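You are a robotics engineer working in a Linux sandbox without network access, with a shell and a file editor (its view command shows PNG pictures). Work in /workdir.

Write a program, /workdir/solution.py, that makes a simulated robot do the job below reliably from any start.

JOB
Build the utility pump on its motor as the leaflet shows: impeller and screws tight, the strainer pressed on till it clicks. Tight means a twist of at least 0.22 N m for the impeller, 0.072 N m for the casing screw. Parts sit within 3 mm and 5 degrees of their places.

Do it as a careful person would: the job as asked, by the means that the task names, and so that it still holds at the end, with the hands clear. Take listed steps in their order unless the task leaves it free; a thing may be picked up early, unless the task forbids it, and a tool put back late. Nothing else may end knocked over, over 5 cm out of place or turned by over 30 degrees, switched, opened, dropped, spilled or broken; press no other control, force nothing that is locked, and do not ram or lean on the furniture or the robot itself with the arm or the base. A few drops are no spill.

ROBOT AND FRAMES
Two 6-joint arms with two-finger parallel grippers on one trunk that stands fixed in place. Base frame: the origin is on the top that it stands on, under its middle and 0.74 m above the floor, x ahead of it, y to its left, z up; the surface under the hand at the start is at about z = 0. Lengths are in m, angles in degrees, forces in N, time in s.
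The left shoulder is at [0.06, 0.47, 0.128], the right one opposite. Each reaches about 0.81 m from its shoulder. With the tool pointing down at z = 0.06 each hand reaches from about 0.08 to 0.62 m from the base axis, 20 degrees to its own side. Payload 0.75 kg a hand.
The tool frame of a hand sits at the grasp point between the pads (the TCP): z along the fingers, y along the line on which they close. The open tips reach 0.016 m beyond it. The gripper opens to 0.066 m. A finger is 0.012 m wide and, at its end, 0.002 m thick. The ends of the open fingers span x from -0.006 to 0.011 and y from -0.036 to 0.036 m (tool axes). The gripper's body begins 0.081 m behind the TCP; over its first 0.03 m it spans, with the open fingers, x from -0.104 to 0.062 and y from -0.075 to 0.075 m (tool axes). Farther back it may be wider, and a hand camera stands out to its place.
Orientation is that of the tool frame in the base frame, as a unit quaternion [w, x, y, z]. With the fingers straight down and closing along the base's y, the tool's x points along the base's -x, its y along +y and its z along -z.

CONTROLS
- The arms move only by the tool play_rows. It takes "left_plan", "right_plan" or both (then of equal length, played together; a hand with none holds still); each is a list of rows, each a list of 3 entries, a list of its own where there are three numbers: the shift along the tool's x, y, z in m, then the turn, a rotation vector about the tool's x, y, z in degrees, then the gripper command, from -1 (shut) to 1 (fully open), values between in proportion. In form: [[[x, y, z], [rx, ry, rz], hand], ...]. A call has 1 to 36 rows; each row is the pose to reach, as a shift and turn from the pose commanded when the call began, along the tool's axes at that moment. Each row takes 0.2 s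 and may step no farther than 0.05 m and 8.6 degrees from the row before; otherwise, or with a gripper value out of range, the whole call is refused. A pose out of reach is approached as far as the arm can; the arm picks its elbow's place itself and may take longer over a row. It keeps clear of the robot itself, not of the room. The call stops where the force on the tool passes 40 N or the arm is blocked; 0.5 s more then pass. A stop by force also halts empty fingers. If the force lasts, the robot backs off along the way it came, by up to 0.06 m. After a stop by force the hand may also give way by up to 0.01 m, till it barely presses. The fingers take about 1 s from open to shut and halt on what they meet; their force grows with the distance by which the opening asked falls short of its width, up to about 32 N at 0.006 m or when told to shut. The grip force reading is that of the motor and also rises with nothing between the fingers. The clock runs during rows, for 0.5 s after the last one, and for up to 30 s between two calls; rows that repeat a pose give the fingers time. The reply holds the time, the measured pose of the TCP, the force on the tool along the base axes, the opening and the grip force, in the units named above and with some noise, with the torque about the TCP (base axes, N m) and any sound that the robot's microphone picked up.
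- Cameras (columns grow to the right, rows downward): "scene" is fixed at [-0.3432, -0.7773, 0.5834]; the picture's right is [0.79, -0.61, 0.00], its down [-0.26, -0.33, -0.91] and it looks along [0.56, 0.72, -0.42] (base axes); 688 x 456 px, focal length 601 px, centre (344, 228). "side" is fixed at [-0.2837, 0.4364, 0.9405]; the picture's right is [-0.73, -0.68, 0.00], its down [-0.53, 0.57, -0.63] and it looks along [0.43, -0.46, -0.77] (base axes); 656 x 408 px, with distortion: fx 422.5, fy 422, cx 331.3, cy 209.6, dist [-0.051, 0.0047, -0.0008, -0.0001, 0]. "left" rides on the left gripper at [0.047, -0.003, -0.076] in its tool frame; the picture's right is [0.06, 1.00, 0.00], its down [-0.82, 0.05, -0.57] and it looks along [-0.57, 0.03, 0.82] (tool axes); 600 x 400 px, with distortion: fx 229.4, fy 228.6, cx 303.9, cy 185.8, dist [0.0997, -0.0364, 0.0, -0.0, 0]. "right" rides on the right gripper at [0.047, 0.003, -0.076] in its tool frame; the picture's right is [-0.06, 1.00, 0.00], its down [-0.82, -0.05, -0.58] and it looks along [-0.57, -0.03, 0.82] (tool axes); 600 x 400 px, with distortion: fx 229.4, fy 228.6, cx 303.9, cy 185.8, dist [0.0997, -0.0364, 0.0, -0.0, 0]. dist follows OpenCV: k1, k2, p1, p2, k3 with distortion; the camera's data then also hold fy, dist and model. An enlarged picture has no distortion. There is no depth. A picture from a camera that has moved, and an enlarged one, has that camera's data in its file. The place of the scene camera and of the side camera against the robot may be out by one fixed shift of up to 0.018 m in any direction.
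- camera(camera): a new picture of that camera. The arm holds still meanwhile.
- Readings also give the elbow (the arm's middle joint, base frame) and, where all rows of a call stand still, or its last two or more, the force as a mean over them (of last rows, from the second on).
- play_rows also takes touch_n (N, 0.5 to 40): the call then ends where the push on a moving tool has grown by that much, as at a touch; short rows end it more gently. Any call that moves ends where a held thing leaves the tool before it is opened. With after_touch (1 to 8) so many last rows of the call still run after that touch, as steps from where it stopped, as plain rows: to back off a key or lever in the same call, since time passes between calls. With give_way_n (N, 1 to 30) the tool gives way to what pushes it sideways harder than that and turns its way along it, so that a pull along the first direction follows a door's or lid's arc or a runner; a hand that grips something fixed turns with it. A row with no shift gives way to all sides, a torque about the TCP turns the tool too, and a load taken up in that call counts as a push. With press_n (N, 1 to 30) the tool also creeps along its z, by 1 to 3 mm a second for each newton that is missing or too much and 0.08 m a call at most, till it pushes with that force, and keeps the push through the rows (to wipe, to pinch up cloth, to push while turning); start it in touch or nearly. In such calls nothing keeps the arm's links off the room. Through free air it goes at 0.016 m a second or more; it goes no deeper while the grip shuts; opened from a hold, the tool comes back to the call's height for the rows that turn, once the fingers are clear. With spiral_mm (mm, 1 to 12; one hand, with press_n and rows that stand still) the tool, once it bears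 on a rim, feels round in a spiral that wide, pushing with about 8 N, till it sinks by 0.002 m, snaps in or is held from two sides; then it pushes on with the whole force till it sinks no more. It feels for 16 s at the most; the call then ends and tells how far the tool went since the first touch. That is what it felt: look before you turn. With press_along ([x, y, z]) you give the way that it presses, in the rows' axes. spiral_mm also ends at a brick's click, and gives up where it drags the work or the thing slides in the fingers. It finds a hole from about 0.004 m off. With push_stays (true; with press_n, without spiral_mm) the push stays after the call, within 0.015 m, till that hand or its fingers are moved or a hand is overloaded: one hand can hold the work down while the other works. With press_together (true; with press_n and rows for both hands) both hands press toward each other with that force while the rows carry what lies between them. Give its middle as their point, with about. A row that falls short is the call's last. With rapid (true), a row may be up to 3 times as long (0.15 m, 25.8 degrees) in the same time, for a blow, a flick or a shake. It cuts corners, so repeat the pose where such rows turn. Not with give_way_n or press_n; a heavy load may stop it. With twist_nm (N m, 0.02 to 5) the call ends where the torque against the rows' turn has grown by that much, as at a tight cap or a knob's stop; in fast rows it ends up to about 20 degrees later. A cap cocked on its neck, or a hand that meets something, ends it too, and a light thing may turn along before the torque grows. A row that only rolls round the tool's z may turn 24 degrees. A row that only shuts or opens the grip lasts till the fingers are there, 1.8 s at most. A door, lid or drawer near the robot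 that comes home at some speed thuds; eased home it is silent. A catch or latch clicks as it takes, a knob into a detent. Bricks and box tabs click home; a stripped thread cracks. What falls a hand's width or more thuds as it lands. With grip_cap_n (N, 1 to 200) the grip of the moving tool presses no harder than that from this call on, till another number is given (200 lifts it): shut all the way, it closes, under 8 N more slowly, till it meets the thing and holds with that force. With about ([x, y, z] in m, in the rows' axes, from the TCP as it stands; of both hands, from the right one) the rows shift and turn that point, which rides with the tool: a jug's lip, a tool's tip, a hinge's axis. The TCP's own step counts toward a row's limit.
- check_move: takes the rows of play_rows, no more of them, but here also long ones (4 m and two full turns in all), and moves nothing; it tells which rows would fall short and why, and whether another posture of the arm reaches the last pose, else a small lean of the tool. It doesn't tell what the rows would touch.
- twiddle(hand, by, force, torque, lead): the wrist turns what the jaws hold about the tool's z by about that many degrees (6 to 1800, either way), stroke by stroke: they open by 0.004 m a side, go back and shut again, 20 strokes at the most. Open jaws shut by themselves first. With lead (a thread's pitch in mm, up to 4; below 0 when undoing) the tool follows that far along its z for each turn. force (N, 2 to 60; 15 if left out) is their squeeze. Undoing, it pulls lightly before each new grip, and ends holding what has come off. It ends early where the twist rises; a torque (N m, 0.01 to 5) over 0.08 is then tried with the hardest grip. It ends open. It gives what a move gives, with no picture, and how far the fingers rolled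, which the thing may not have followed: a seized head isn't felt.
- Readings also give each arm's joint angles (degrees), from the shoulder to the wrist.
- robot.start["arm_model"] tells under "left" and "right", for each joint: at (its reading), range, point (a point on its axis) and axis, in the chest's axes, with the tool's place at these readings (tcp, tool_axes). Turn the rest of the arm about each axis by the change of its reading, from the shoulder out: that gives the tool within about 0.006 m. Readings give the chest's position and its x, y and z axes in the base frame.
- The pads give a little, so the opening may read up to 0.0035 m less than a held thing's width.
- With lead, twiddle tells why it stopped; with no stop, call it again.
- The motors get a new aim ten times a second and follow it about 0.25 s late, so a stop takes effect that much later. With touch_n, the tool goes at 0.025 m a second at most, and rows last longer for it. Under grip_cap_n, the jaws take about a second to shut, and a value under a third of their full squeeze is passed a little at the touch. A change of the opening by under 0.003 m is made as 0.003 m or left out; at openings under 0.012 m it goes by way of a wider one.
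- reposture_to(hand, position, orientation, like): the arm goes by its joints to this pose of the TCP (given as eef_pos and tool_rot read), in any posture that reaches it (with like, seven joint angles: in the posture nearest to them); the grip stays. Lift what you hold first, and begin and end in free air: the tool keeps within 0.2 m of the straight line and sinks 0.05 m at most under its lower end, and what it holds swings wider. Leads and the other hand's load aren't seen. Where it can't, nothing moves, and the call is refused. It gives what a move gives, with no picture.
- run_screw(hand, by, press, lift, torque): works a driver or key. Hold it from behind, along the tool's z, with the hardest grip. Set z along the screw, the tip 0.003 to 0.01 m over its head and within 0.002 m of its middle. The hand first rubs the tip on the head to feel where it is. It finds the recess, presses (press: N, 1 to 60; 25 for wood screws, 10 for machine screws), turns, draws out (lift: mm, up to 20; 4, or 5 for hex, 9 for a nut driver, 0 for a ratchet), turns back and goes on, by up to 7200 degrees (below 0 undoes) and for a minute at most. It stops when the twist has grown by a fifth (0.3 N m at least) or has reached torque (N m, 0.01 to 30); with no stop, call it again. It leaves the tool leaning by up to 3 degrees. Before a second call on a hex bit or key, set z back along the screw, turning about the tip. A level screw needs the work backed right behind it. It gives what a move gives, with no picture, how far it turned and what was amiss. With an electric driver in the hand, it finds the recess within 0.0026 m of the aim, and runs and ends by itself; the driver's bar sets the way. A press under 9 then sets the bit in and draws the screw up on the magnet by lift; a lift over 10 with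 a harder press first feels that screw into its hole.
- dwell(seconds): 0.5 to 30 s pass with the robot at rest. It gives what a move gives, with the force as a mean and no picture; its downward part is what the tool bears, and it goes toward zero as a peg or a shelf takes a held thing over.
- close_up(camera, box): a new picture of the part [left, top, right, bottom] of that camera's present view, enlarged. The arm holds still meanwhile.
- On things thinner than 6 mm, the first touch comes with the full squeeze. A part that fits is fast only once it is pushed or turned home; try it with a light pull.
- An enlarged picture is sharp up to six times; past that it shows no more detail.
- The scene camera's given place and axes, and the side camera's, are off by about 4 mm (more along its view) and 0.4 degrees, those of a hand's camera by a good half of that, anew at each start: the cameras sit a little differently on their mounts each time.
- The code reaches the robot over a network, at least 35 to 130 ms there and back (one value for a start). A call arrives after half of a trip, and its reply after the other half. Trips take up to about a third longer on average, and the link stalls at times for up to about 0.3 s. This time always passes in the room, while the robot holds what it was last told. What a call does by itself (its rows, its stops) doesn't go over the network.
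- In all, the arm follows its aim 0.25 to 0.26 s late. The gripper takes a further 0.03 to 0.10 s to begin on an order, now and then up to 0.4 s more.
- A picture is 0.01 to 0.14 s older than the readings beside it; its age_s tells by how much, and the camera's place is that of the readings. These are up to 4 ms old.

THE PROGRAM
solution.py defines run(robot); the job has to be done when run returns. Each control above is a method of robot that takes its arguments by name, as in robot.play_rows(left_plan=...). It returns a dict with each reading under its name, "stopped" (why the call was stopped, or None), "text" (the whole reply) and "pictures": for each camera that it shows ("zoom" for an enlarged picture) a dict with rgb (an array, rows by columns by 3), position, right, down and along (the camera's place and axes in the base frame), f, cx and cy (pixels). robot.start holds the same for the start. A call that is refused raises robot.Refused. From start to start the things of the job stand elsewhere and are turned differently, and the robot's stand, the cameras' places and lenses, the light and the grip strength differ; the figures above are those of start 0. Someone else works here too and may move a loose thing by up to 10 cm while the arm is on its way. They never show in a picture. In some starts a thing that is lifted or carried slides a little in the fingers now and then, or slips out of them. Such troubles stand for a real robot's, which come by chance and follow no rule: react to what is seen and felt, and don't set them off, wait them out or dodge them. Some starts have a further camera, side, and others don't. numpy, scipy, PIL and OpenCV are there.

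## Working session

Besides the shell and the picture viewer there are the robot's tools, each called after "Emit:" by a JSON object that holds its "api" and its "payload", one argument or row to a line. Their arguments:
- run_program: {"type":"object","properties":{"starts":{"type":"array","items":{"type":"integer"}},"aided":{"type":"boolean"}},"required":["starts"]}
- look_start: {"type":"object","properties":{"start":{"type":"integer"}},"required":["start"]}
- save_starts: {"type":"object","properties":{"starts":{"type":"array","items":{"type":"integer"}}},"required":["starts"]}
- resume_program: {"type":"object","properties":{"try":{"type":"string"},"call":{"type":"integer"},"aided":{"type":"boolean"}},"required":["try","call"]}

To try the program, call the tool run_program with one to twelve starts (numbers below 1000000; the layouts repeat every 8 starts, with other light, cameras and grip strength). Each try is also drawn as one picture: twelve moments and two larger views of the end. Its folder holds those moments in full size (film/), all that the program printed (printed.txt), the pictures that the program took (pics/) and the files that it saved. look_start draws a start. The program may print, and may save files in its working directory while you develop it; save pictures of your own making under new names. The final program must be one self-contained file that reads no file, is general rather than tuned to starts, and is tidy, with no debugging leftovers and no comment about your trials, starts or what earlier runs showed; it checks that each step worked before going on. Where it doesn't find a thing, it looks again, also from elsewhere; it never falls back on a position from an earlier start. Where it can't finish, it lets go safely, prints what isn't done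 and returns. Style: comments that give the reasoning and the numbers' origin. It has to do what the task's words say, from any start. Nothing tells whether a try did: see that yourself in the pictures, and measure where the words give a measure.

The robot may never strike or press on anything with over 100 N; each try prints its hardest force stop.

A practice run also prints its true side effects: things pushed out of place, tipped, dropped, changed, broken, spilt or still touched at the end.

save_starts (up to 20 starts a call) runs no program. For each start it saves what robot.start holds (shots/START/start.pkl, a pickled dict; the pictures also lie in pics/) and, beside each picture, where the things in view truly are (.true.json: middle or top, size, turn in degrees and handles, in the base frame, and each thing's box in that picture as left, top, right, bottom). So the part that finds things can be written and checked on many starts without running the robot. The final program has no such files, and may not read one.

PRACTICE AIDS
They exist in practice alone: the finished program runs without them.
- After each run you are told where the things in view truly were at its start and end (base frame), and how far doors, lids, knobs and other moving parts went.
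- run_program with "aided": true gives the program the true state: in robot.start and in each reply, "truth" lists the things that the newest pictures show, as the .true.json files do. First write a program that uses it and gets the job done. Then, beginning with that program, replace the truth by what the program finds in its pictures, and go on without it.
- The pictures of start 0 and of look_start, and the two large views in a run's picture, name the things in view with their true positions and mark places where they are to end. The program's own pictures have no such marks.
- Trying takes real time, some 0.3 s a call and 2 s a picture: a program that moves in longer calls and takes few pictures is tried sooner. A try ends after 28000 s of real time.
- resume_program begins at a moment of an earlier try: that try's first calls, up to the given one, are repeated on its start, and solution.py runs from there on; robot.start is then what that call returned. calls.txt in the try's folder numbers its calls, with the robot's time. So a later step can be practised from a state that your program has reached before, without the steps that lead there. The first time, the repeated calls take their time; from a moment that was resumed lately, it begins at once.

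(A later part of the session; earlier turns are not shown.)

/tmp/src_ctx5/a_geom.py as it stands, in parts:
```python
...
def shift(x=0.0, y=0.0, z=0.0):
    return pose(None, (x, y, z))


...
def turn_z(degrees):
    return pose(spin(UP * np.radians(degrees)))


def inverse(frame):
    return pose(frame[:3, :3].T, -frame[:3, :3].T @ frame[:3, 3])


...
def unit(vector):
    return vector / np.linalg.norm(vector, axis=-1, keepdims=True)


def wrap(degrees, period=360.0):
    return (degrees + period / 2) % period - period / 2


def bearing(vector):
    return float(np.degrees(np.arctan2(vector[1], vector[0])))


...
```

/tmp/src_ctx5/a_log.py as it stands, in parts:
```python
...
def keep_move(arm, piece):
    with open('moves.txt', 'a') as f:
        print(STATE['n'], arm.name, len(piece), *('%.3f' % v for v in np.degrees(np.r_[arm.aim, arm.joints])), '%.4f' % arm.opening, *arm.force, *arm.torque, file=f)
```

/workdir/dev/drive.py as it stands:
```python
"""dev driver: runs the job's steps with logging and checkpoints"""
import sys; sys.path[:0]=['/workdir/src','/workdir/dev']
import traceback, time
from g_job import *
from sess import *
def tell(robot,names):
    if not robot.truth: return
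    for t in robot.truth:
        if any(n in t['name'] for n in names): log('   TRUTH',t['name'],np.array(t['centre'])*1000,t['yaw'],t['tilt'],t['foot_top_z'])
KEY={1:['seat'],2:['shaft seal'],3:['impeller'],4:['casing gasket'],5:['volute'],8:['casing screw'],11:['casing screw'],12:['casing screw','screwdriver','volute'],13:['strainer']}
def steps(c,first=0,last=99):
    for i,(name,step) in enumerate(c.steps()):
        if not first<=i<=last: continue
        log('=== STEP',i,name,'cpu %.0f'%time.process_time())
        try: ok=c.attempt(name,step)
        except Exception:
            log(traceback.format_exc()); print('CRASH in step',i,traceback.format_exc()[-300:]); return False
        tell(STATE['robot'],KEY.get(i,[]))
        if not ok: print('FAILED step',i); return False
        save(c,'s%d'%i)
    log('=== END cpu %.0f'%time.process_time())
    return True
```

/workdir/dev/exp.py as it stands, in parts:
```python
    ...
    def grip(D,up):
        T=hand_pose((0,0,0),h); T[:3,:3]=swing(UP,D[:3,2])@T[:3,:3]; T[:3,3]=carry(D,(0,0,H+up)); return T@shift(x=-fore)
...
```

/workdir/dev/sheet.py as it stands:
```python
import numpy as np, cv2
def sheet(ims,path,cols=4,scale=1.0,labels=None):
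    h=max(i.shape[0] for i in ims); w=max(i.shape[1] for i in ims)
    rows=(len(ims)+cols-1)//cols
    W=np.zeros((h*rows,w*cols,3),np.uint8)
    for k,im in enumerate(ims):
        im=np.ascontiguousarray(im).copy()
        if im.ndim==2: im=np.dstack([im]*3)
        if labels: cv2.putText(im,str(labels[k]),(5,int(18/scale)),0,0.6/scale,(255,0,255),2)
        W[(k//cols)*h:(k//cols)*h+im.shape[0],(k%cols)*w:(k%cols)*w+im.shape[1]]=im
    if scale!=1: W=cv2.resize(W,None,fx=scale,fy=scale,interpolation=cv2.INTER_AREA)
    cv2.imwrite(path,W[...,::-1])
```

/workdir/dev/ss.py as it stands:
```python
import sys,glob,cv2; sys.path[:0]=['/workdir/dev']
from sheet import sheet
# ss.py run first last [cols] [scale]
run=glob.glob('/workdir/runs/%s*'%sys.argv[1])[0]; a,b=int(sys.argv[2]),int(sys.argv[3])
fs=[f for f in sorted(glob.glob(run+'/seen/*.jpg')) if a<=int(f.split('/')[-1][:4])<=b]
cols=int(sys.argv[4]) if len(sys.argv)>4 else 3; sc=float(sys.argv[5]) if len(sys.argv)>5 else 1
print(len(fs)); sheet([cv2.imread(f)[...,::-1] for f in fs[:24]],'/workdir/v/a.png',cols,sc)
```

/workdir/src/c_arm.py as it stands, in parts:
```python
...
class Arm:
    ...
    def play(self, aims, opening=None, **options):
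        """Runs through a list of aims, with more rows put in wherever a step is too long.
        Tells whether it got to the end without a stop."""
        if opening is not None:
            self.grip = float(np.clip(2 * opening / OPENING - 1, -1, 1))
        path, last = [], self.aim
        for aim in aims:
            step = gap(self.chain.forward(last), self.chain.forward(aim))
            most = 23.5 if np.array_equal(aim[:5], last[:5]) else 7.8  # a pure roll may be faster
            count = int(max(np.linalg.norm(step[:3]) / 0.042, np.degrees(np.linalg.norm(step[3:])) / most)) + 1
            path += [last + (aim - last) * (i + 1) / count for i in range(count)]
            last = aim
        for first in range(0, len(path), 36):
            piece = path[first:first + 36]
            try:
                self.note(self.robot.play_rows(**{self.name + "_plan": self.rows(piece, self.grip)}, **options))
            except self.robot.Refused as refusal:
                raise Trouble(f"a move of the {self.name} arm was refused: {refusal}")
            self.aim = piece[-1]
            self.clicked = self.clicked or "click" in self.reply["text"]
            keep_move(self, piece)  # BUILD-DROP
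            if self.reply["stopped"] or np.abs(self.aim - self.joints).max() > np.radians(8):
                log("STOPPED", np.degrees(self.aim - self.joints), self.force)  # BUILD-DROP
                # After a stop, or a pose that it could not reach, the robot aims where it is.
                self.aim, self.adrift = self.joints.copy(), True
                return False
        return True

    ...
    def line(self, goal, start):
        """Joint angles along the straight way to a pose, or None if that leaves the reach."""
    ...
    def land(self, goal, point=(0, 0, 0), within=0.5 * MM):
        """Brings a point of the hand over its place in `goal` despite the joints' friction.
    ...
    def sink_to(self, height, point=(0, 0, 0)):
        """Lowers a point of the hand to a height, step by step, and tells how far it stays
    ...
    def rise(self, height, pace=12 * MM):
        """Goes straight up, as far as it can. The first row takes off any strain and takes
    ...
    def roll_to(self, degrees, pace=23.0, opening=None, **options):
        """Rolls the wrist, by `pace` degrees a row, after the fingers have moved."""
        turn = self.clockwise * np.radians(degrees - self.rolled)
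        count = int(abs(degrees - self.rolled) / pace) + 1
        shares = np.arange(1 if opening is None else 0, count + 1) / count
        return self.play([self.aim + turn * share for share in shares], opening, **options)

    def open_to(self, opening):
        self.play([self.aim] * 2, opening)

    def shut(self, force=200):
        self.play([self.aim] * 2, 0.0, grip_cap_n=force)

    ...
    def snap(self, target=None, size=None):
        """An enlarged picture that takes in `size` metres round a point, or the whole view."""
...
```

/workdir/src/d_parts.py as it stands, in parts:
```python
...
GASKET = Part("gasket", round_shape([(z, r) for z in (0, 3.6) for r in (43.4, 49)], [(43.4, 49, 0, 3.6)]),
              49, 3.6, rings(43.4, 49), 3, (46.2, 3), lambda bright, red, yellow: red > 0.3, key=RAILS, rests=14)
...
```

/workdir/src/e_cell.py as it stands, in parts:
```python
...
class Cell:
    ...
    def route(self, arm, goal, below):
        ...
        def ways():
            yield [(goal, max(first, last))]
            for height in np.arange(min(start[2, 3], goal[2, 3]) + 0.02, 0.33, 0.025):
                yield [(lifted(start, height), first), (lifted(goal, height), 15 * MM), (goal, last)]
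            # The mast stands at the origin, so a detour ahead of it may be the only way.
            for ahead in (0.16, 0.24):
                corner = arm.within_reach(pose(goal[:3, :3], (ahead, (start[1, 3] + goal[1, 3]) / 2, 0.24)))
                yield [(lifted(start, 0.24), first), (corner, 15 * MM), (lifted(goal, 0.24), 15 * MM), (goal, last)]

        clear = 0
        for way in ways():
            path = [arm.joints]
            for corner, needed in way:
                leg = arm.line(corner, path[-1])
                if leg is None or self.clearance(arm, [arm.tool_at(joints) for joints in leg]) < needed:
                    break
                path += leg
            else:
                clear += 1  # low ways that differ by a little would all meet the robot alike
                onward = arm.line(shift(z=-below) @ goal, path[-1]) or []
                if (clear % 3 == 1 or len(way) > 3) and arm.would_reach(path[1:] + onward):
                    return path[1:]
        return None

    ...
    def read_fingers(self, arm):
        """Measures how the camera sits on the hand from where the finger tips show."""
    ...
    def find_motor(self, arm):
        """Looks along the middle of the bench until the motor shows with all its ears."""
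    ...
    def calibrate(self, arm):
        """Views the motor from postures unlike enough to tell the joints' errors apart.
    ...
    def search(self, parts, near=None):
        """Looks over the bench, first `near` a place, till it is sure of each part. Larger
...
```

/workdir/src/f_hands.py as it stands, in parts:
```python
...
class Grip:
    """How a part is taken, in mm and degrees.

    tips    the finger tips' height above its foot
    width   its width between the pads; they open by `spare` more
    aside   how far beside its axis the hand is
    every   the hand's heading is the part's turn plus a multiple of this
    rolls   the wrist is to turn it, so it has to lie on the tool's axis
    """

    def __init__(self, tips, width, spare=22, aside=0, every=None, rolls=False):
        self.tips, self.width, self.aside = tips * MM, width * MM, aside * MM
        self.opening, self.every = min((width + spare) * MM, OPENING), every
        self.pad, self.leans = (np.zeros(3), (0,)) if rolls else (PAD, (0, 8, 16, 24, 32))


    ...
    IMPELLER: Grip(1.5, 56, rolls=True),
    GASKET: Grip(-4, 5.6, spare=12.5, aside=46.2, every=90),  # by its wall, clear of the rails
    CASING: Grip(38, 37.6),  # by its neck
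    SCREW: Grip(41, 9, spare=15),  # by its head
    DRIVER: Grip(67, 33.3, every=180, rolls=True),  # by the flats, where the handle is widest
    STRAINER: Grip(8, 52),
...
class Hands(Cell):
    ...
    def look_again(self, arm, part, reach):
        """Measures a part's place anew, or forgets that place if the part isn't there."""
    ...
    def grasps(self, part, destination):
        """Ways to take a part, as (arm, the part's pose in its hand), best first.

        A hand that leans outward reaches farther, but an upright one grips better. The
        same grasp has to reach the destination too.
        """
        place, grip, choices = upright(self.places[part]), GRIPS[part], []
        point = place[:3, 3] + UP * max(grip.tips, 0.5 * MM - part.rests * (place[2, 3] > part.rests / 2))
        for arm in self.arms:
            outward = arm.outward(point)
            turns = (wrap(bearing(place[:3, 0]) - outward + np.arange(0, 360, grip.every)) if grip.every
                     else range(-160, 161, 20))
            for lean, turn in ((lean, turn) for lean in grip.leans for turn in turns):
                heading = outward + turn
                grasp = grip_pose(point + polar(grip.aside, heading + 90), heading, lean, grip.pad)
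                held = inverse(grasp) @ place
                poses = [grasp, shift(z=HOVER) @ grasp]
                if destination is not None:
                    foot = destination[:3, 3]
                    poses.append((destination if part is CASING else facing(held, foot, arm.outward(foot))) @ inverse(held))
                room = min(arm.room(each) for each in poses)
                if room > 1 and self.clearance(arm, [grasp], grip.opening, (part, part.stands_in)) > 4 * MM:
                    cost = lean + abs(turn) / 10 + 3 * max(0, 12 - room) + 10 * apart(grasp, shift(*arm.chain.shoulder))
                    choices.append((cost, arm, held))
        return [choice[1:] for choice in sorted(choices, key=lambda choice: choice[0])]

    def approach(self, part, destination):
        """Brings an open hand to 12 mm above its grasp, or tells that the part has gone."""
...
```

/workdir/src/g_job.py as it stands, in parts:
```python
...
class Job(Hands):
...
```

View /workdir/v/a.png

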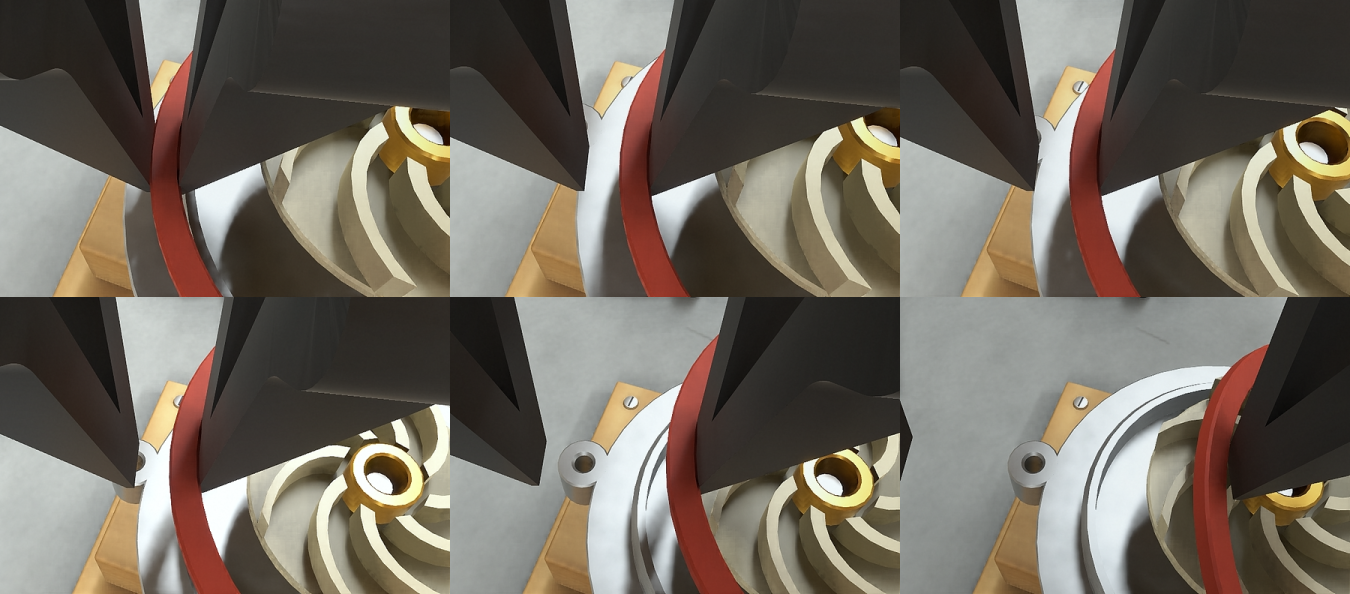

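```bash
cd /workdir; python3 - <<'E'
def sub(f,a,b,n=1):
    s=open(f).read(); assert a in s,(f,a); open(f,'w').write(s.replace(a,b,n))
c='src/c_arm.py'
sub(c,'''            keep_move(self, piece)  # BUILD-DROP
''','''            self.adrift = self.adrift or "out of reach" in self.reply["text"]
            keep_move(self, piece)  # BUILD-DROP
''')
e='src/e_cell.py'
sub(e,'''                onward = arm.line(shift(z=-below) @ goal, path[-1]) or []
''','''                onward = [path[-1]]
                for step in (-UP * below, -UP * below + toward_mast, toward_mast):
                    onward += arm.line(shift(*step) @ goal, onward[-1]) or []
''')
sub(e,'''        clear = 0
        for way in ways():''','''        clear, toward_mast = 0, unit(goal[:3, 3] * (-1, -1, 0)) * 12 * MM  # a landing swerves that much
        for way in ways():''')
E
cat > solution.py <<'E'
import sys; sys.path[:0]=['/workdir/src','/workdir/dev']
from drive import *
def run(robot):
    robot=Spy(robot); c=Job(robot)
    a=c.arms[0]; c.read_fingers(a); c.find_motor(a); c.calibrate(a); c.search([GASKET])
    a,held=c.approach(GASKET,None); yaw=bearing(c.places[GASKET][:3,0])
    def tr(): return [np.array(t['centre'])*1000 for t in robot.truth if t['name']=='casing gasket'][0]
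    for force in (16,200):
      for phi in np.arange(-9,9.1,1.5):
        c.look_again(a,GASKET,8*MM); P=shift(*c.places[GASKET][:3,3])@turn_z(yaw+phi)
        g=P@inverse(held); a.land(shift(z=.012)@g,PAD,1*MM); a.sink_to(g[2,3]); a.shut(force); o1=a.opening
        a.rise(.006); a.roll_to(a.rolled+12); a.roll_to(a.rolled-24); a.roll_to(a.rolled+12); o2=a.opening
        a.sink_to(g[2,3]); a.snap(); t0=tr(); a.open_to(.018); a.snap(); t1=tr()
        rel=inverse(a.tool)@c.places[GASKET]
        log('EXP',force,phi,'%.2f %.2f'%(o1/MM,o2/MM),t1-t0,'x %.1f'%(rel[0,3]/MM),[t['yaw'] for t in robot.truth if t['name']=='casing gasket'])
        a.rise(.014)
        if np.linalg.norm(t1-t0)>4: log('EXP locked'); return
E
```

```text
(no output)
```

Emit:
{"api": "run_program", "payload": {
  "starts": [36,33,35],
  "aided": true
}}

```text
start 36: the program ran to its end; ended at 55 s after 62 calls; force stops 0; side effects: none; picture: runs/049_start36/film.png
truly, at the start (base frame, m): seal seat middle [0.024, 0.257, 0.005], turned -53.0 degrees; shaft seal middle [0.137, 0.185, 0.006], turned -53.0 degrees; casing gasket middle [0.268, 0.395, 0.016], turned -85.0 degrees; volute casing middle [0.294, -0.206, 0.025], turned -81.0 degrees; impeller middle [0.149, 0.254, 0.006], turned -116.0 degrees; casing screw middle [0.038, -0.095, 0.029], turned -108.0 degrees; casing screw middle [0.026, -0.133, 0.029], turned -108.0 degrees; casing screw middle [0.013, -0.171, 0.029], turned -108.0 degrees; inlet strainer middle [0.189, -0.363, 0.012], turned -59.0 degrees; gasket rest middle [0.268, 0.395, 0.007], turned -85.0 degrees; stubby screwdriver middle [0.063, -0.309, 0.054], turned 87.0 degrees; leaflet middle [0.492, 0.158, 0.133], turned -105.0 degrees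; driver holder middle [0.065, -0.312, 0.018], turned -83.0 degrees
truly, at the end (base frame, m): seal seat middle [0.024, 0.257, 0.005], turned -53.0 degrees; shaft seal middle [0.137, 0.185, 0.006], turned -53.0 degrees; casing gasket middle [0.273, 0.394, 0.016], turned -85.0 degrees; volute casing middle [0.294, -0.206, 0.025], turned -81.0 degrees; impeller middle [0.149, 0.254, 0.006], turned -116.0 degrees; casing screw middle [0.038, -0.095, 0.029], turned -108.0 degrees; casing screw middle [0.026, -0.133, 0.029], turned -108.0 degrees; casing screw middle [0.013, -0.171, 0.029], turned -108.0 degrees; inlet strainer middle [0.189, -0.363, 0.012], turned -59.0 degrees; gasket rest middle [0.268, 0.395, 0.007], turned -86.0 degrees; stubby screwdriver middle [0.063, -0.309, 0.054], turned 87.0 degrees; driver holder middle [0.065, -0.312, 0.018], turned -83.0 degrees; leaflet middle [0.492, 0.158, 0.133], turned -105.0 degrees

start 33: the program ran to its end; ended at 73 s after 79 calls; force stops 0; side effects: none; picture: runs/049_start33/film.png
truly, at the start (base frame, m): seal seat middle [0.008, 0.202, 0.005], turned -55.0 degrees; shaft seal middle [0.176, 0.189, 0.006], turned -99.0 degrees; casing gasket middle [0.249, 0.423, 0.016], turned -83.0 degrees; volute casing middle [0.189, -0.217, 0.025], turned -84.0 degrees; impeller middle [0.261, 0.263, 0.006], turned -94.0 degrees; casing screw middle [0.055, -0.118, 0.029], turned -82.0 degrees; casing screw middle [0.06, -0.158, 0.029], turned -82.0 degrees; casing screw middle [0.066, -0.198, 0.029], turned -82.0 degrees; inlet strainer middle [0.196, -0.399, 0.012], turned -112.0 degrees; gasket rest middle [0.249, 0.423, 0.007], turned -83.0 degrees; stubby screwdriver middle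 [0.02, -0.31, 0.054], turned 61.0 degrees; leaflet middle [0.483, -0.071, 0.133], turned -106.0 degrees; driver holder middle [0.02, -0.313, 0.018], turned -109.0 degrees
truly, at the end (base frame, m): seal seat middle [0.008, 0.202, 0.005], turned -55.0 degrees; shaft seal middle [0.176, 0.189, 0.006], turned -99.0 degrees; casing gasket middle [0.261, 0.421, 0.016], turned -83.0 degrees; volute casing middle [0.189, -0.217, 0.025], turned -84.0 degrees; impeller middle [0.261, 0.263, 0.006], turned -94.0 degrees; casing screw middle [0.055, -0.118, 0.029], turned -82.0 degrees; casing screw middle [0.06, -0.158, 0.029], turned -82.0 degrees; casing screw middle [0.066, -0.198, 0.029], turned -82.0 degrees; inlet strainer middle [0.196, -0.399, 0.012], turned -112.0 degrees; gasket rest middle [0.249, 0.423, 0.007], turned -83.0 degrees; stubby screwdriver middle [0.02, -0.31, 0.054], turned 61.0 degrees; driver holder middle [0.02, -0.313, 0.018], turned -109.0 degrees; screw holder middle [0.06, -0.158, 0.012], turned -82.0 degrees

start 35: the program ran to its end; ended at 75 s after 81 calls; force stops 0; side effects: none; picture: runs/049_start35/film.png
truly, at the start (base frame, m): seal seat middle [0.017, 0.243, 0.005], turned -60.0 degrees; shaft seal middle [0.064, 0.308, 0.006], turned -68.0 degrees; casing gasket middle [0.202, 0.353, 0.016], turned -91.0 degrees; volute casing middle [0.23, -0.197, 0.025], turned -76.0 degrees; impeller middle [0.028, 0.124, 0.006], turned -103.0 degrees; casing screw middle [0.041, -0.136, 0.029], turned -55.0 degrees; casing screw middle [0.064, -0.169, 0.029], turned -55.0 degrees; casing screw middle [0.087, -0.201, 0.029], turned -55.0 degrees; inlet strainer middle [0.194, -0.35, 0.012], turned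 -104.0 degrees; gasket rest middle [0.202, 0.353, 0.007], turned -91.0 degrees; stubby screwdriver middle [0.064, -0.308, 0.054], turned 52.0 degrees; driver holder middle [0.064, -0.312, 0.018], turned -118.0 degrees
truly, at the end (base frame, m): seal seat middle [0.017, 0.243, 0.005], turned -60.0 degrees; shaft seal middle [0.064, 0.308, 0.006], turned -68.0 degrees; casing gasket middle [0.214, 0.349, 0.016], turned -91.0 degrees; volute casing middle [0.23, -0.197, 0.025], turned -76.0 degrees; impeller middle [0.028, 0.124, 0.006], turned -103.0 degrees; casing screw middle [0.041, -0.136, 0.029], turned -55.0 degrees; casing screw middle [0.064, -0.169, 0.029], turned -55.0 degrees; casing screw middle [0.087, -0.201, 0.029], turned -55.0 degrees; inlet strainer middle [0.194, -0.35, 0.012], turned -104.0 degrees; gasket rest middle [0.202, 0.352, 0.007], turned -91.0 degrees; stubby screwdriver middle [0.064, -0.308, 0.054], turned 52.0 degrees; driver holder middle [0.064, -0.312, 0.018], turned -118.0 degrees; screw holder middle [0.064, -0.169, 0.012], turned -55.0 degrees; leaflet middle [0.449, -0.073, 0.133], turned -93.0 degrees
```

```bash
cd /workdir; paste <(grep -h EXP runs/049_start36/log.txt | cut -d' ' -f4- | tr -s ' ') <(grep -h EXP runs/049_start33/log.txt | cut -d' ' -f6-| tr -s ' ') <(grep -h EXP runs/049_start35/log.txt | cut -d' ' -f6-| tr -s ' ')
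```

```text
16 -9.0 5.30 5.30 [ 0. 0. -9.] x 8.3 [-85.0]	5.40 5.40 [ 1. 0. -3.] x 9.4 [-83.0]	5.30 5.30 [ 0. 0. -3.] x 9.2 [-92.0]
locked	5.40 5.40 [ 1. 0. -7.] x 9.5 [-83.0]	5.50 5.50 [ 0. 0. -7.] x 9.8 [-91.0]
		
```

```bash
cd /workdir; python3 - <<'E'
s=open('solution.py').read()
s=s.replace("a.rise(.006);","a.rise(.02);").replace("        a.sink_to(g[2,3]); a.snap()","        a.land(shift(z=.012)@g,PAD,1.5*MM); a.sink_to(g[2,3]); a.snap()").replace("np.linalg.norm(t1-t0)>4","np.linalg.norm((t1-t0)[:2])>4")
s=s.replace("rel=inverse(a.tool)@c.places[GASKET]","rel=inverse(T)@c.places[GASKET]").replace("o1=a.opening","o1=a.opening; T=a.tool")
open('solution.py','w').write(s)
E
```

```text
(no output)
```

Emit:
{"api": "run_program", "payload": {
  "starts": [36,33],
  "aided": true
}}

```text
start 36: the program ran to its end; ended at 120 s after 119 calls; force stops 0; side effects: none; picture: runs/050_start36/film.png
truly, at the start (base frame, m): seal seat middle [0.024, 0.257, 0.005], turned -53.0 degrees; shaft seal middle [0.137, 0.185, 0.006], turned -53.0 degrees; casing gasket middle [0.268, 0.395, 0.016], turned -85.0 degrees; volute casing middle [0.294, -0.206, 0.025], turned -81.0 degrees; impeller middle [0.149, 0.254, 0.006], turned -116.0 degrees; casing screw middle [0.038, -0.095, 0.029], turned -108.0 degrees; casing screw middle [0.026, -0.133, 0.029], turned -108.0 degrees; casing screw middle [0.013, -0.171, 0.029], turned -108.0 degrees; inlet strainer middle [0.189, -0.363, 0.012], turned -59.0 degrees; gasket rest middle [0.268, 0.395, 0.007], turned -85.0 degrees; stubby screwdriver middle [0.063, -0.309, 0.054], turned 87.0 degrees; leaflet middle [0.492, 0.158, 0.133], turned -105.0 degrees; driver holder middle [0.065,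 -0.312, 0.018], turned -83.0 degrees
truly, at the end (base frame, m): seal seat middle [0.024, 0.257, 0.005], turned -53.0 degrees; shaft seal middle [0.137, 0.185, 0.006], turned -53.0 degrees; casing gasket middle [0.272, 0.395, 0.016], turned -84.0 degrees; volute casing middle [0.294, -0.206, 0.025], turned -81.0 degrees; impeller middle [0.149, 0.254, 0.006], turned -116.0 degrees; casing screw middle [0.038, -0.095, 0.029], turned -108.0 degrees; casing screw middle [0.026, -0.133, 0.029], turned -108.0 degrees; casing screw middle [0.013, -0.171, 0.029], turned -108.0 degrees; inlet strainer middle [0.189, -0.363, 0.012], turned -59.0 degrees; gasket rest middle [0.268, 0.395, 0.007], turned -85.0 degrees; stubby screwdriver middle [0.063, -0.309, 0.054], turned 87.0 degrees; driver holder middle [0.065, -0.312, 0.018], turned -83.0 degrees; leaflet middle [0.492, 0.158, 0.133], turned -105.0 degrees

start 33: the program crashed; ended at 193 s after 199 calls; force stops 0; side effects: none; picture: runs/050_start33/film.png
truly, at the start (base frame, m): seal seat middle [0.008, 0.202, 0.005], turned -55.0 degrees; shaft seal middle [0.176, 0.189, 0.006], turned -99.0 degrees; casing gasket middle [0.249, 0.423, 0.016], turned -83.0 degrees; volute casing middle [0.189, -0.217, 0.025], turned -84.0 degrees; impeller middle [0.261, 0.263, 0.006], turned -94.0 degrees; casing screw middle [0.055, -0.118, 0.029], turned -82.0 degrees; casing screw middle [0.06, -0.158, 0.029], turned -82.0 degrees; casing screw middle [0.066, -0.198, 0.029], turned -82.0 degrees; inlet strainer middle [0.196, -0.399, 0.012], turned -112.0 degrees; gasket rest middle [0.249, 0.423, 0.007], turned -83.0 degrees; stubby screwdriver middle [0.02, -0.31, 0.054], turned 61.0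 degrees; leaflet middle [0.483, -0.071, 0.133], turned -106.0 degrees; driver holder middle [0.02, -0.313, 0.018], turned -109.0 degrees
truly, at the end (base frame, m): seal seat middle [0.008, 0.202, 0.005], turned -55.0 degrees; shaft seal middle [0.176, 0.189, 0.006], turned -99.0 degrees; casing gasket middle [0.246, 0.432, 0.016], turned -87.0 degrees; volute casing middle [0.189, -0.217, 0.025], turned -84.0 degrees; impeller middle [0.261, 0.263, 0.006], turned -94.0 degrees; casing screw middle [0.055, -0.118, 0.029], turned -82.0 degrees; casing screw middle [0.06, -0.158, 0.029], turned -82.0 degrees; casing screw middle [0.066, -0.198, 0.029], turned -82.0 degrees; inlet strainer middle [0.196, -0.399, 0.012], turned -112.0 degrees; gasket rest middle [0.25, 0.419, 0.007], turned -86.0 degrees; stubby screwdriver middle [0.02, -0.31, 0.054], turned 61.0 degrees; driver holder middle [0.02, -0.313, 0.018], turned -109.0 degrees; screw holder middle [0.06, -0.158, 0.012], turned -82.0 degrees
Traceback (most recent call last):
  File "solution.py", line 10, in run
    c.look_again(a,GASKET,8*MM); P=shift(*c.places[GASKET][:3,3])@turn_z(yaw+phi)
                                          ~~~~~~~~^^^^^^^^
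KeyError: <d_parts.Part object at 0x7f87c1747100>
```

```bash
cd /workdir; paste <(grep -h EXP runs/050_start36/log.txt | cut -d' ' -f4- | tr -s ' ') <(grep -h EXP runs/050_start33/log.txt | cut -d' ' -f6-| tr -s ' ')
```

```text
16 -9.0 5.30 5.30 [ 0. 0. -1.] x 3.1 [-86.0]	5.40 5.40 [-1. 0. -2.] x 3.6 [-83.0]
16 -7.5 5.10 5.10 [ 0. 0. -2.] x 1.8 [-89.0]	5.40 5.40 [ 0. 0. -1.] x 2.9 [-84.0]
16 -6.0 5.10 5.10 [ 0. 0. -1.] x 4.4 [-89.0]	5.40 5.40 [-1. 0. -3.] x 3.3 [-84.0]
16 -4.5 4.60 4.60 [ 5. 0. -1.] x 3.6 [-84.0]	5.10 5.10 [ 0. 0. -2.] x 3.8 [-84.0]
locked	4.80 4.80 [ 0. 0. -2.] x 3.1 [-85.0]
	4.80 4.80 [ 0. 0. -2.] x 2.8 [-86.0]
	4.80 4.80 [-1. -1. -1.] x 4.8 [-85.0]
	5.10 5.10 [ 0. 0. -2.] x 3.3 [-84.0]
	0.00 0.00 [-2. 2. 0.] x 3.7 [-87.0]
```

```bash
cd /workdir; tail -12 runs/050_start33/log.txt | cut -c1-170; python3 dev/ss.py 050_start33 165 199 3 0.7
```

```text
[149 145s]   land [-0.22 -0.11  0.23] 0.15 [ 0.07  0.08 -0.45  0.18  0.15 -0.19] [1.1 2.1 4.3]
[158 155s]   land [ 1.2  -0.44  0.33] 0.16 [ 0.07  0.08 -0.45  0.18  0.15 -0.19] [1.1 2.2 4.3]
[163 158s] EXP 16 0.0 4.80 4.80 [-1. -1. -1.] x 4.8 [-85.0]
[165 160s]     locate 0.61 449 [-0.38 -0.83 -0.08] [-0.11 -0.59 -0.  ]
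[166 162s]   land [-0.12 -0.53 -0.3 ] 0.14 [ 0.07  0.08 -0.45  0.18  0.15 -0.19] [1.3 1.8 4.6]
[175 172s]   land [-0.35 -0.28  0.39] 0.36 [ 0.07  0.08 -0.45  0.18  0.15 -0.19] [1.5 2.4 3.9]
[180 175s] EXP 16 1.5 5.10 5.10 [ 0.  0. -2.] x 3.3 [-84.0]
[182 176s]     locate 0.61 445 [ 0.85 -1.98  0.1 ] [-0.2  -0.58  0.  ]
[183 178s]   land [ 0.64 -0.75 -0.32] 0.23 [ 0.07  0.08 -0.45  0.18  0.15 -0.19] [2.4 2.2 4.8]
[192 188s]   land [ 0.03 -0.82  0.38] 0.41 [ 0.07  0.08 -0.45  0.18  0.15 -0.19] [1.7 1.7 3.9]
[197 191s] EXP 16 3.0 0.00 0.00 [-2.  2.  0.] x 3.7 [-87.0]
[199 192s]     locate 0.14 493 [ 0.9   4.95 -4.58] [ 0.04 -0.05 -0.  ]
3
```

View /workdir/v/a.png

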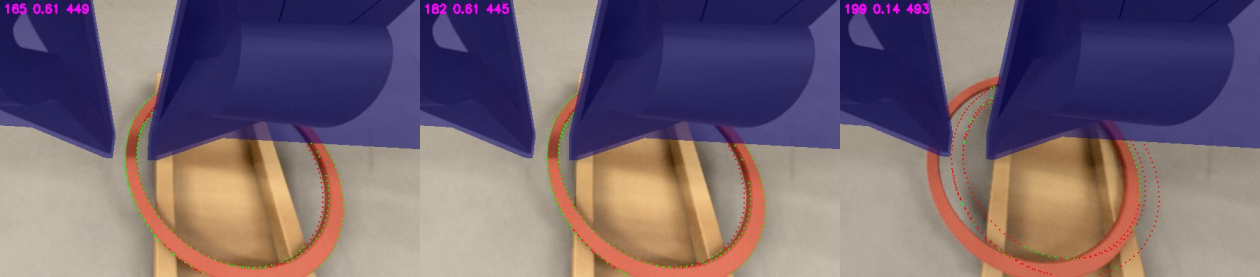

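```bash
cd /workdir; python3 - <<'E'
def sub(f,a,b,n=1):
    s=open(f).read(); assert a in s,(f,a); open(f,'w').write(s.replace(a,b,n))
f='src/f_hands.py'
sub(f,"    every   the hand's heading is the part's turn plus a multiple of this\n","    turns   the headings that it allows, from the part's own; any, if there are none\n")
sub(f,"aside=0, every=None, rolls","aside=0, turns=(), rolls")
sub(f,"self.opening, self.every = min((width + spare) * MM, OPENING), every","self.opening, self.turns = min((width + spare) * MM, OPENING), np.array(turns)")
sub(f,"    GASKET: Grip(-4, 5.6, spare=12.5, aside=46.2, every=90),  # by its wall, clear of the rails\n",
"""    # By its wall, clear of the rails. The wall has 24 facets, each as wide as a finger, which
    # can wedge in one and not come free; so the finger goes across the corner between two.
    GASKET: Grip(-4, 5.6, spare=10, aside=46.2, turns=[side + off for side in (0, 90, 180, 270) for off in (-7.5, 7.5)]),
""")
sub(f,"every=180, rolls","turns=(0, 180), rolls")
sub(f,'''            turns = (wrap(bearing(place[:3, 0]) - outward + np.arange(0, 360, grip.every)) if grip.every
                     else range(-160, 161, 20))''','''            turns = wrap(bearing(place[:3, 0]) - outward + grip.turns) if len(grip.turns) else range(-160, 161, 20)''')
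E
for s in 34 35; do grep -h -v -e calibration -e identify -e '  land' runs/047_start$s/log.txt | awk '/STEP 7/{p=1} p' | cut -c1-210 | grep -v 'locate.*\[-\?0\.[0-9]* *-\?0\.[0-9]* *-\?0\.[0-9]* *\] ' | head -24; done
```

```text
[433 533s] === STEP 7 put screw 2 in cpu 42
[437 536s]     locate 0.12 202 [-1.12  5.17  0.16] [ 0.88 -1.15  0.  ]
[438 536s]     locate 0.76 245 [-0.61  0.43  2.08] [-0.08 -0.11  0.  ]
[442 546s] approach screw left lean 16 turn 1
[443 546s]     locate 0.72 310 [-0.18  0.93  1.19] [ 0.73  1.05 -0.  ]
[454 560s] shut 7.7 [-0.11 -1.16 -0.37] [-0.03 -3.45  4.07]
[456 563s]     locate 0.67 470 [-1.03 -0.59 -0.77] [-1.16  0.55 -0.  ]
[456 563s]     locate 0.67 470 [-1.03 -0.59 -0.77] [-1.16  0.55 -0.  ]
[456 563s] held screw 0.67 [16.37  1.09 57.68] [-16.25  -1.37] open 7.7
[459 567s]     locate 0.48 377 [-2.19  1.85 -5.58] [-1.31 -1.72  0.  ]
[459 567s]     locate 0.51 354 [-5.39  4.43 -0.75] [4.31 5.2  0.16]
[459 567s] held screw 0.51 [ 9.9   0.77 60.38] [-9.68 -1.01] open 7.7
[459 567s]     locate 0.46 168 [ 1.35  0.4  -0.  ] [ 0.04 -0.04  0.  ]
[459 567s] line up [-0.63 -7.77 23.2 ]
[462 571s]     locate 0.54 420 [ 0.83 -0.61 -0.93] [-1.11 -1.48  0.  ]
[462 571s] held screw 0.54 [11.07  0.78 61.12] [-11.5   -1.02] open 7.7
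[462 571s] line up [ 0.24  0.34 14.71]
[467 578s]     locate 0.52 421 [ 0.06 -0.03  0.04] [-0.02 -0.05  0.  ]
[467 578s] held screw 0.52 [11.12  0.77 61.06] [-11.55  -1.01] open 7.7
[467 578s] line up [ 0.24 -0.96  5.94]
[469 580s]     locate 0.52 421 [ 0.18 -0.13 -0.02] [-0.17 -0.22  0.  ]
[469 580s] held screw 0.52 [11.34  0.77 61.03] [-11.82  -1.  ] open 7.7
[469 580s] line up [0.36 0.26 5.99]
[473 583s]     locate 0.45 457 [ 0.92 -0.41  0.48] [-0.15 -0.71 -0.  ]
[442 532s] === STEP 7 put screw 2 in cpu 39
[446 534s]     locate 0.09 199 [ 0.55  4.67 -0.02] [ 0.19 -0.62  0.  ]
[447 534s]     locate 0.57 237 [-0.64  0.17  2.18] [ 0.11  0.2  -0.  ]
[449 537s] approach screw right lean 16 turn -2
[450 537s]     locate 0.65 311 [-0.56  0.63  1.5 ] [0.35 0.27 0.  ]
[453 541s]     locate 0.58 326 [ 0.3  -0.36 -0.08] [-0.63 -0.73  0.  ]
[456 544s] shut 7.8 [ 0.56 -0.18  1.5 ] [0.79 2.26 4.88]
[458 547s]     locate 0.51 466 [ 1.25 -0.82 -0.3 ] [-0.89 -1.43  0.  ]
[458 547s]     locate 0.51 466 [ 1.25 -0.82 -0.3 ] [-0.89 -1.43  0.  ]
[458 547s] held screw 0.51 [13.23  0.1  55.99] [-13.06   0.03] open 7.8
[461 551s]     locate 0.46 376 [ 0.4  -0.35 -1.24] [ 0.46  0.49 -0.  ]
[461 551s] held screw 0.46 [13.    0.06 57.31] [-13.71  -0.05] open 7.8
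[461 551s] line up [-3.17 -4.57 23.34]
[465 557s]     locate 0.45 358 [ 3.24 -2.99 -0.03] [-3.19 -3.45 -0.01]
[465 557s] held screw 0.45 [ 8.75 -0.39 58.39] [-9.14  0.43] open 7.8
[465 557s]     locate 0.49 277 [ 0.01  0.27 -0.02] [-0.03 -0.18  0.  ]
[465 557s] line up [ 0.67  3.8  15.52]
[469 562s]     locate 0.43 418 [ 0.35 -0.39 -0.86] [-0.05  0.08  0.  ]
[469 562s] held screw 0.43 [ 8.38 -0.49 59.32] [-9.18  0.52] open 7.8
[469 562s]     locate 0.50 308 [ 0.12 -0.02 -0.01] [ 0.   -0.22  0.  ]
[469 562s] line up [0.21 1.05 4.11]
[476 574s] held screw 0.45 [ 8.29 -0.45 58.55] [-8.3   0.52] open 7.8
[476 574s]     locate 0.44 281 [ 0.13 -0.32 -0.03] [-0.03 -0.4  -0.  ]
[476 574s] line up [-0.09  2.34 15.19]
```

```bash
cd /workdir; python3 - <<'E'
import glob,cv2,sys
sys.path[:0]=['dev']
from sheet import sheet
ims=[]
for s,ns in ((34,(456,459,469,473)),(35,(458,461,469,476))):
    for n in ns:
        fs=sorted(glob.glob('runs/047_start%d/seen/%04d_*'%(s,n)))
        ims.append(cv2.imread(fs[0])[40:396,120:480,::-1])
sheet(ims,'v/a.png',4,1)
E
```

```text
(no output)
```

View /workdir/v/a.png

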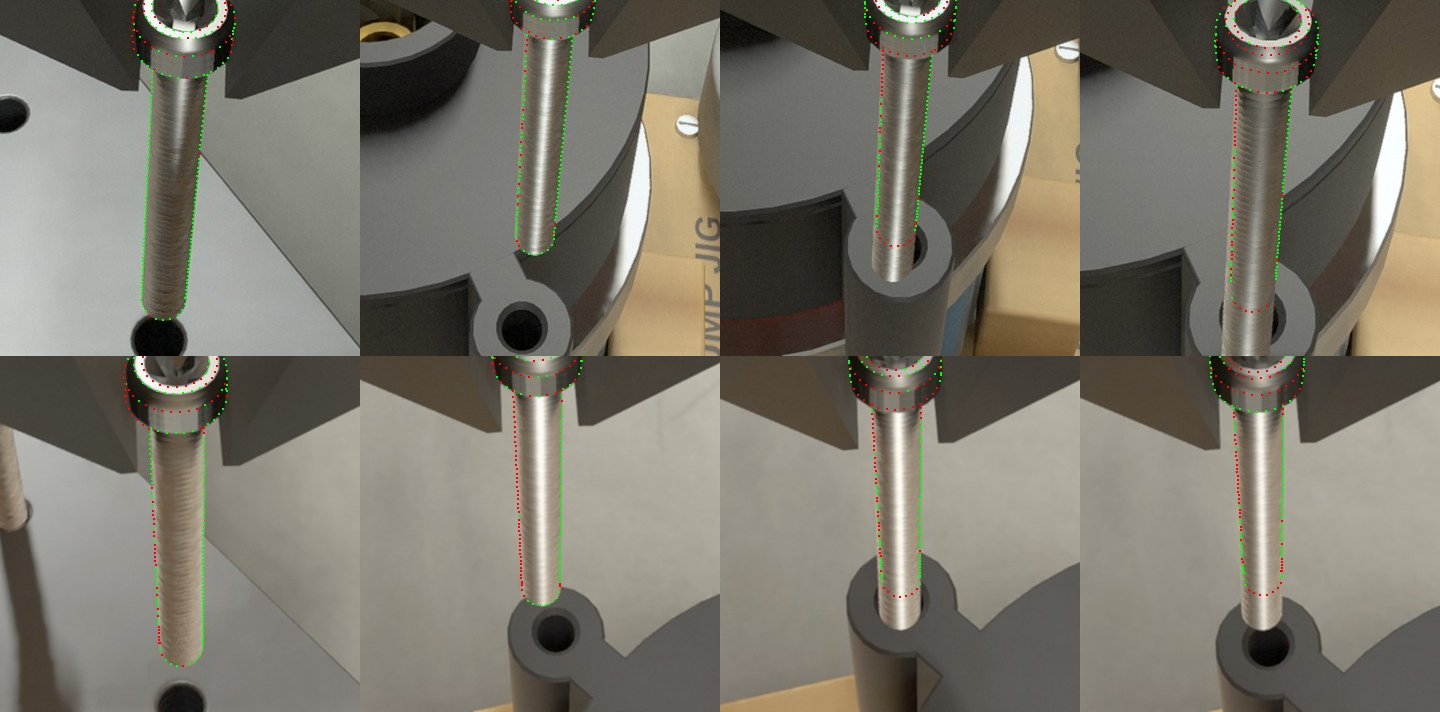

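```bash
cd /workdir; ls runs/047_start33/pics | grep -c true; for s in 32 33 38 34 35; do grep -h -e 'approach screw ' -e 'held screw ' -e lowered -e 'STEP 9' runs/047_start$s/log.txt | sed '/STEP 9/,$d' | python3 -c "
import sys,re
for l in sys.stdin:
    n=re.findall(r'-?\d+\.?\d*',l)
    if 'approach' in l: print('\n$s',l.split()[4],'L'+n[2],end=' ')
    elif 'held' in l: print('%s:%s(%.1f,%.1f,%.1f)'%(n[0],n[2][1:],*map(float,n[3:6])),end=' ')
    else: print('LOW(%.1f,%.1f,%.1f)'%tuple(map(float,n[2:5])),end=' ')
" | cut -c1-330; done
```

```text
0

32 right L8 388:.73(9.6,-1.2,57.4) 391:.51(9.6,-1.1,57.4) 394:.56(9.7,-1.1,57.4) 398:.59(9.7,-1.1,57.4) 405:.62(9.7,-1.1,57.4) 410:.61(9.7,-1.0,57.4) 412:.62(9.9,-1.0,57.4) LOW(-0.1,-0.2,-5.9) 
32 right L16 433:.68(16.3,-0.6,56.1) 436:.45(16.2,-0.6,56.7) 439:.40(10.1,-0.9,59.2) 446:.42(10.1,-0.9,61.4) 453:.43(10.0,-0.9,61.6) 458:.43(9.4,-0.9,62.1) 466:.42(9.9,-0.8,61.6) LOW(-0.6,-0.1,-3.4) 470:.40(7.8,-0.7,64.5) 472:.45(5.3,-0.6,67.4) 476:.41(4.7,-0.6,67.8) 482:.39(2.5,-0.6,69.7) 488:.65(16.8,-0.4,56.0) 494:.58(17.1,-0
32 right L0 517:.72(4.1,-0.3,55.8) 520:.78(4.2,-0.3,55.6) 522:.79(4.2,-0.3,55.6) 524:.79(4.2,-0.3,55.6) 527:.75(4.3,-0.3,55.6) LOW(-0.7,0.3,-5.5) 

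33 right L8 394:.70(8.5,-0.5,56.6) 397:.55(8.4,-0.5,56.9) 399:.56(8.4,-0.5,57.0) 402:.57(8.5,-0.5,57.0) 405:.58(8.4,-0.5,57.1) 409:.56(8.8,-0.5,56.8) LOW(-0.9,0.0,-8.2) 
33 right L16 436:.57(15.6,-0.4,56.6) 439:.50(15.2,-0.4,58.6) 441:.50(15.2,-0.4,58.7) 444:.55(15.6,-0.4,57.2) 447:.55(16.1,-0.4,56.8) LOW(-1.2,-1.5,-6.1) 
33 right L0 470:.74(3.8,0.4,57.0) 473:.70(3.9,0.4,56.6) 477:.71(3.9,0.4,56.6) 481:.73(3.9,0.4,56.7) 484:.67(4.7,0.4,56.7) LOW(-0.6,-0.9,-6.5) 

38 right L8 425:.76(7.4,-1.0,56.4) 428:.52(7.4,-0.9,56.4) 430:.40(6.9,-1.6,56.6) 433:.62(7.5,-0.9,56.5) 437:.62(7.5,-0.9,56.3) 439:.63(7.8,-0.9,56.2) LOW(0.4,-0.5,-5.5) 
38 right L16 460:.66(16.1,-0.3,56.2) 463:.56(16.2,-0.2,55.9) 468:.54(16.2,-0.2,56.0) 472:.59(16.3,-0.2,56.0) 474:.58(16.7,-0.2,55.9) LOW(-0.2,0.0,-8.5) 
38 right L0 497:.70(4.7,-0.8,56.3) 500:.76(4.7,-0.9,56.1) 503:.77(4.7,-0.8,56.1) 510:.78(4.7,-0.8,56.1) 515:.78(4.7,-0.8,56.2) 518:.74(5.0,-0.8,56.2) LOW(-1.1,-0.8,-7.1) 

34 right L16 408:.62(14.5,0.1,55.3) 411:.49(14.5,0.1,55.4) 413:.55(14.5,0.1,55.5) 419:.59(14.5,0.1,55.5) 424:.60(14.5,0.1,55.5) 427:.57(14.5,0.1,55.5) LOW(-0.4,-0.2,-6.8) 
34 left L16 456:.67(16.4,1.1,57.7) 459:.51(9.9,0.8,60.4) 462:.54(11.1,0.8,61.1) 467:.52(11.1,0.8,61.1) 469:.52(11.3,0.8,61.0) 473:.62(22.0,0.9,55.2) LOW(-0.8,7.5,-0.3) 477:.53(17.8,0.8,61.4) 

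35 right L8 418:.61(8.8,-1.2,56.5) 421:.49(8.5,-1.2,57.6) 423:.51(8.5,-1.3,57.7) 430:.52(8.6,-1.3,57.6) 434:.53(8.6,-1.2,57.6) 436:.52(8.8,-1.2,57.4) LOW(0.2,-0.2,-7.8) 
35 right L16 458:.51(13.2,0.1,56.0) 461:.46(13.0,0.1,57.3) 465:.45(8.8,-0.4,58.4) 469:.43(8.4,-0.5,59.3) 476:.45(8.3,-0.5,58.5) 483:.46(8.5,-0.5,58.6) 491:.44(8.9,-0.5,58.6) LOW(-0.4,-0.1,-0.1) 495:.45(8.6,-0.5,59.0) 497:.44(8.7,-0.5,59.0) 502:.44(8.5,-0.5,59.1) 509:.41(10.8,-0.2,58.0) 513:.42(9.4,-0.4,58.5) 521:.42(10.7,-0.3,58
```

```bash
cd /workdir; grep -h -v -e calibration -e identify -e locate runs/047_start33/log.txt | awk '/STEP 11/{p=1} /STEP 12/{p=0} p' | cut -c1-150 | head -32; for s in 32 33 38; do grep -h 'TRUTH casing screw' runs/047_start$s/log.txt | sed -n 4,6p | cut -d' ' -f8- | tr '\n' ' '; echo; done
```

```text
[655 812s] === STEP 11 run screw 3 down cpu 47
[658 815s]   land [ 1.13 -0.07 -1.98] 0.07 [ 0.15  0.38 -0.35 -0.22  0.08  0.08] [  4.8 -17.8   3.7]
[659 817s]   land [-0.59 -0.08  0.32] 0.09 [ 0.25  0.32 -0.62 -0.16  0.4   0.16] [  3.2 -15.3   3. ]
[660 817s] screw 2 0.64 [-0.63  0.49] head 44.73
[661 819s]   land [-0.36 -0.25 -0.89] 0.31 [ 0.25  0.32 -0.62 -0.16  0.4   0.16] [ 3.2 -6.9  4.2]
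[668 829s] screw 2 0.48 [-0.51  0.73] head 44.29
[675 838s] screw 2 0.51 [-0.52  0.53] head 44.06
[682 847s] TROUBLE run screw 3 down the fingers missed a screw's head
[686 852s]   land [-1.63  0.86 -0.83] 0.52 [ 0.25  0.32 -0.62 -0.16  0.4   0.16] [-0.9 10.6 -2.6]
[687 854s]   land [ 1.95 -1.37  3.14] 0.38 [ 0.01  0.17 -0.54  0.01  0.01  0.1 ] [1.2 1.  2.5]
[688 855s]   land [0.38 0.07 1.14] 0.24 [ 0.27  0.03  0.29 -0.15 -0.35  0.27] [ 1.8 -2.1  4.1]
[689 855s] screw 2 0.65 [-0.37  0.53] head 43.83
[690 857s]   land [ 0.26  0.94 -0.35] 0.13 [ 0.27  0.03  0.29 -0.15 -0.35  0.27] [0.4 4.7 0.7]
[691 859s]   land [-1.01 -0.36 -0.26] 0.11 [ 0.28  0.16  0.04 -0.11 -0.24  0.22] [ 1.1 -5.3  4. ]
[692 861s]   land [-0.19  0.27 -0.38] 0.13 [ 0.22  0.13  0.06 -0.14 -0.23  0.22] [ 2.  -5.3  4.9]
[699 871s] screw 2 0.53 [-0.61  0.46] head 43.59
[706 881s] screw 2 0.56 [-0.59  0.42] head 43.51
[711 889s] screw 2 0.52 [-0.37  0.39] head 42.73
[716 898s] screw 2 0.55 [-0.39  0.37] head 42.32
[721 906s] screw 2 0.56 [-0.85  0.43] head 42.09
[726 915s] screw 2 0.57 [-0.6   0.37] head 41.61
[731 923s] screw 2 0.58 [-0.61  0.41] head 41.45
[736 932s] screw 2 0.58 [-0.58  0.37] head 41.07
[738 934s]    TRUTH casing screw [142. -19. 120.] -156.0 0 [0.095, 0.144]
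[738 934s]    TRUTH casing screw [142.  79. 120.] 168.0 0 [0.095, 0.144]
[738 934s]    TRUTH casing screw [236.  30. 120.] 119.0 0 [0.095, 0.144]
[738 934s] CHECKPOINT s11 call 738
screw [142. -19. 120.] -108.0 0 [0.096, 0.145] screw [142.  79. 121.] 108.0 0 [0.096, 0.145] screw [236.  30. 120.] -51.0 0 [0.096, 0.145] 
screw [142. -19. 120.] -156.0 0 [0.095, 0.144] screw [142.  79. 120.] 168.0 0 [0.095, 0.144] screw [236.  30. 120.] 119.0 0 [0.095, 0.144] 
screw [142. -19. 120.] 109.0 0 [0.095, 0.144] screw [142.  79. 120.] -86.0 0 [0.095, 0.144] screw [236.  30. 120.] -108.0 0 [0.095, 0.144] 
```

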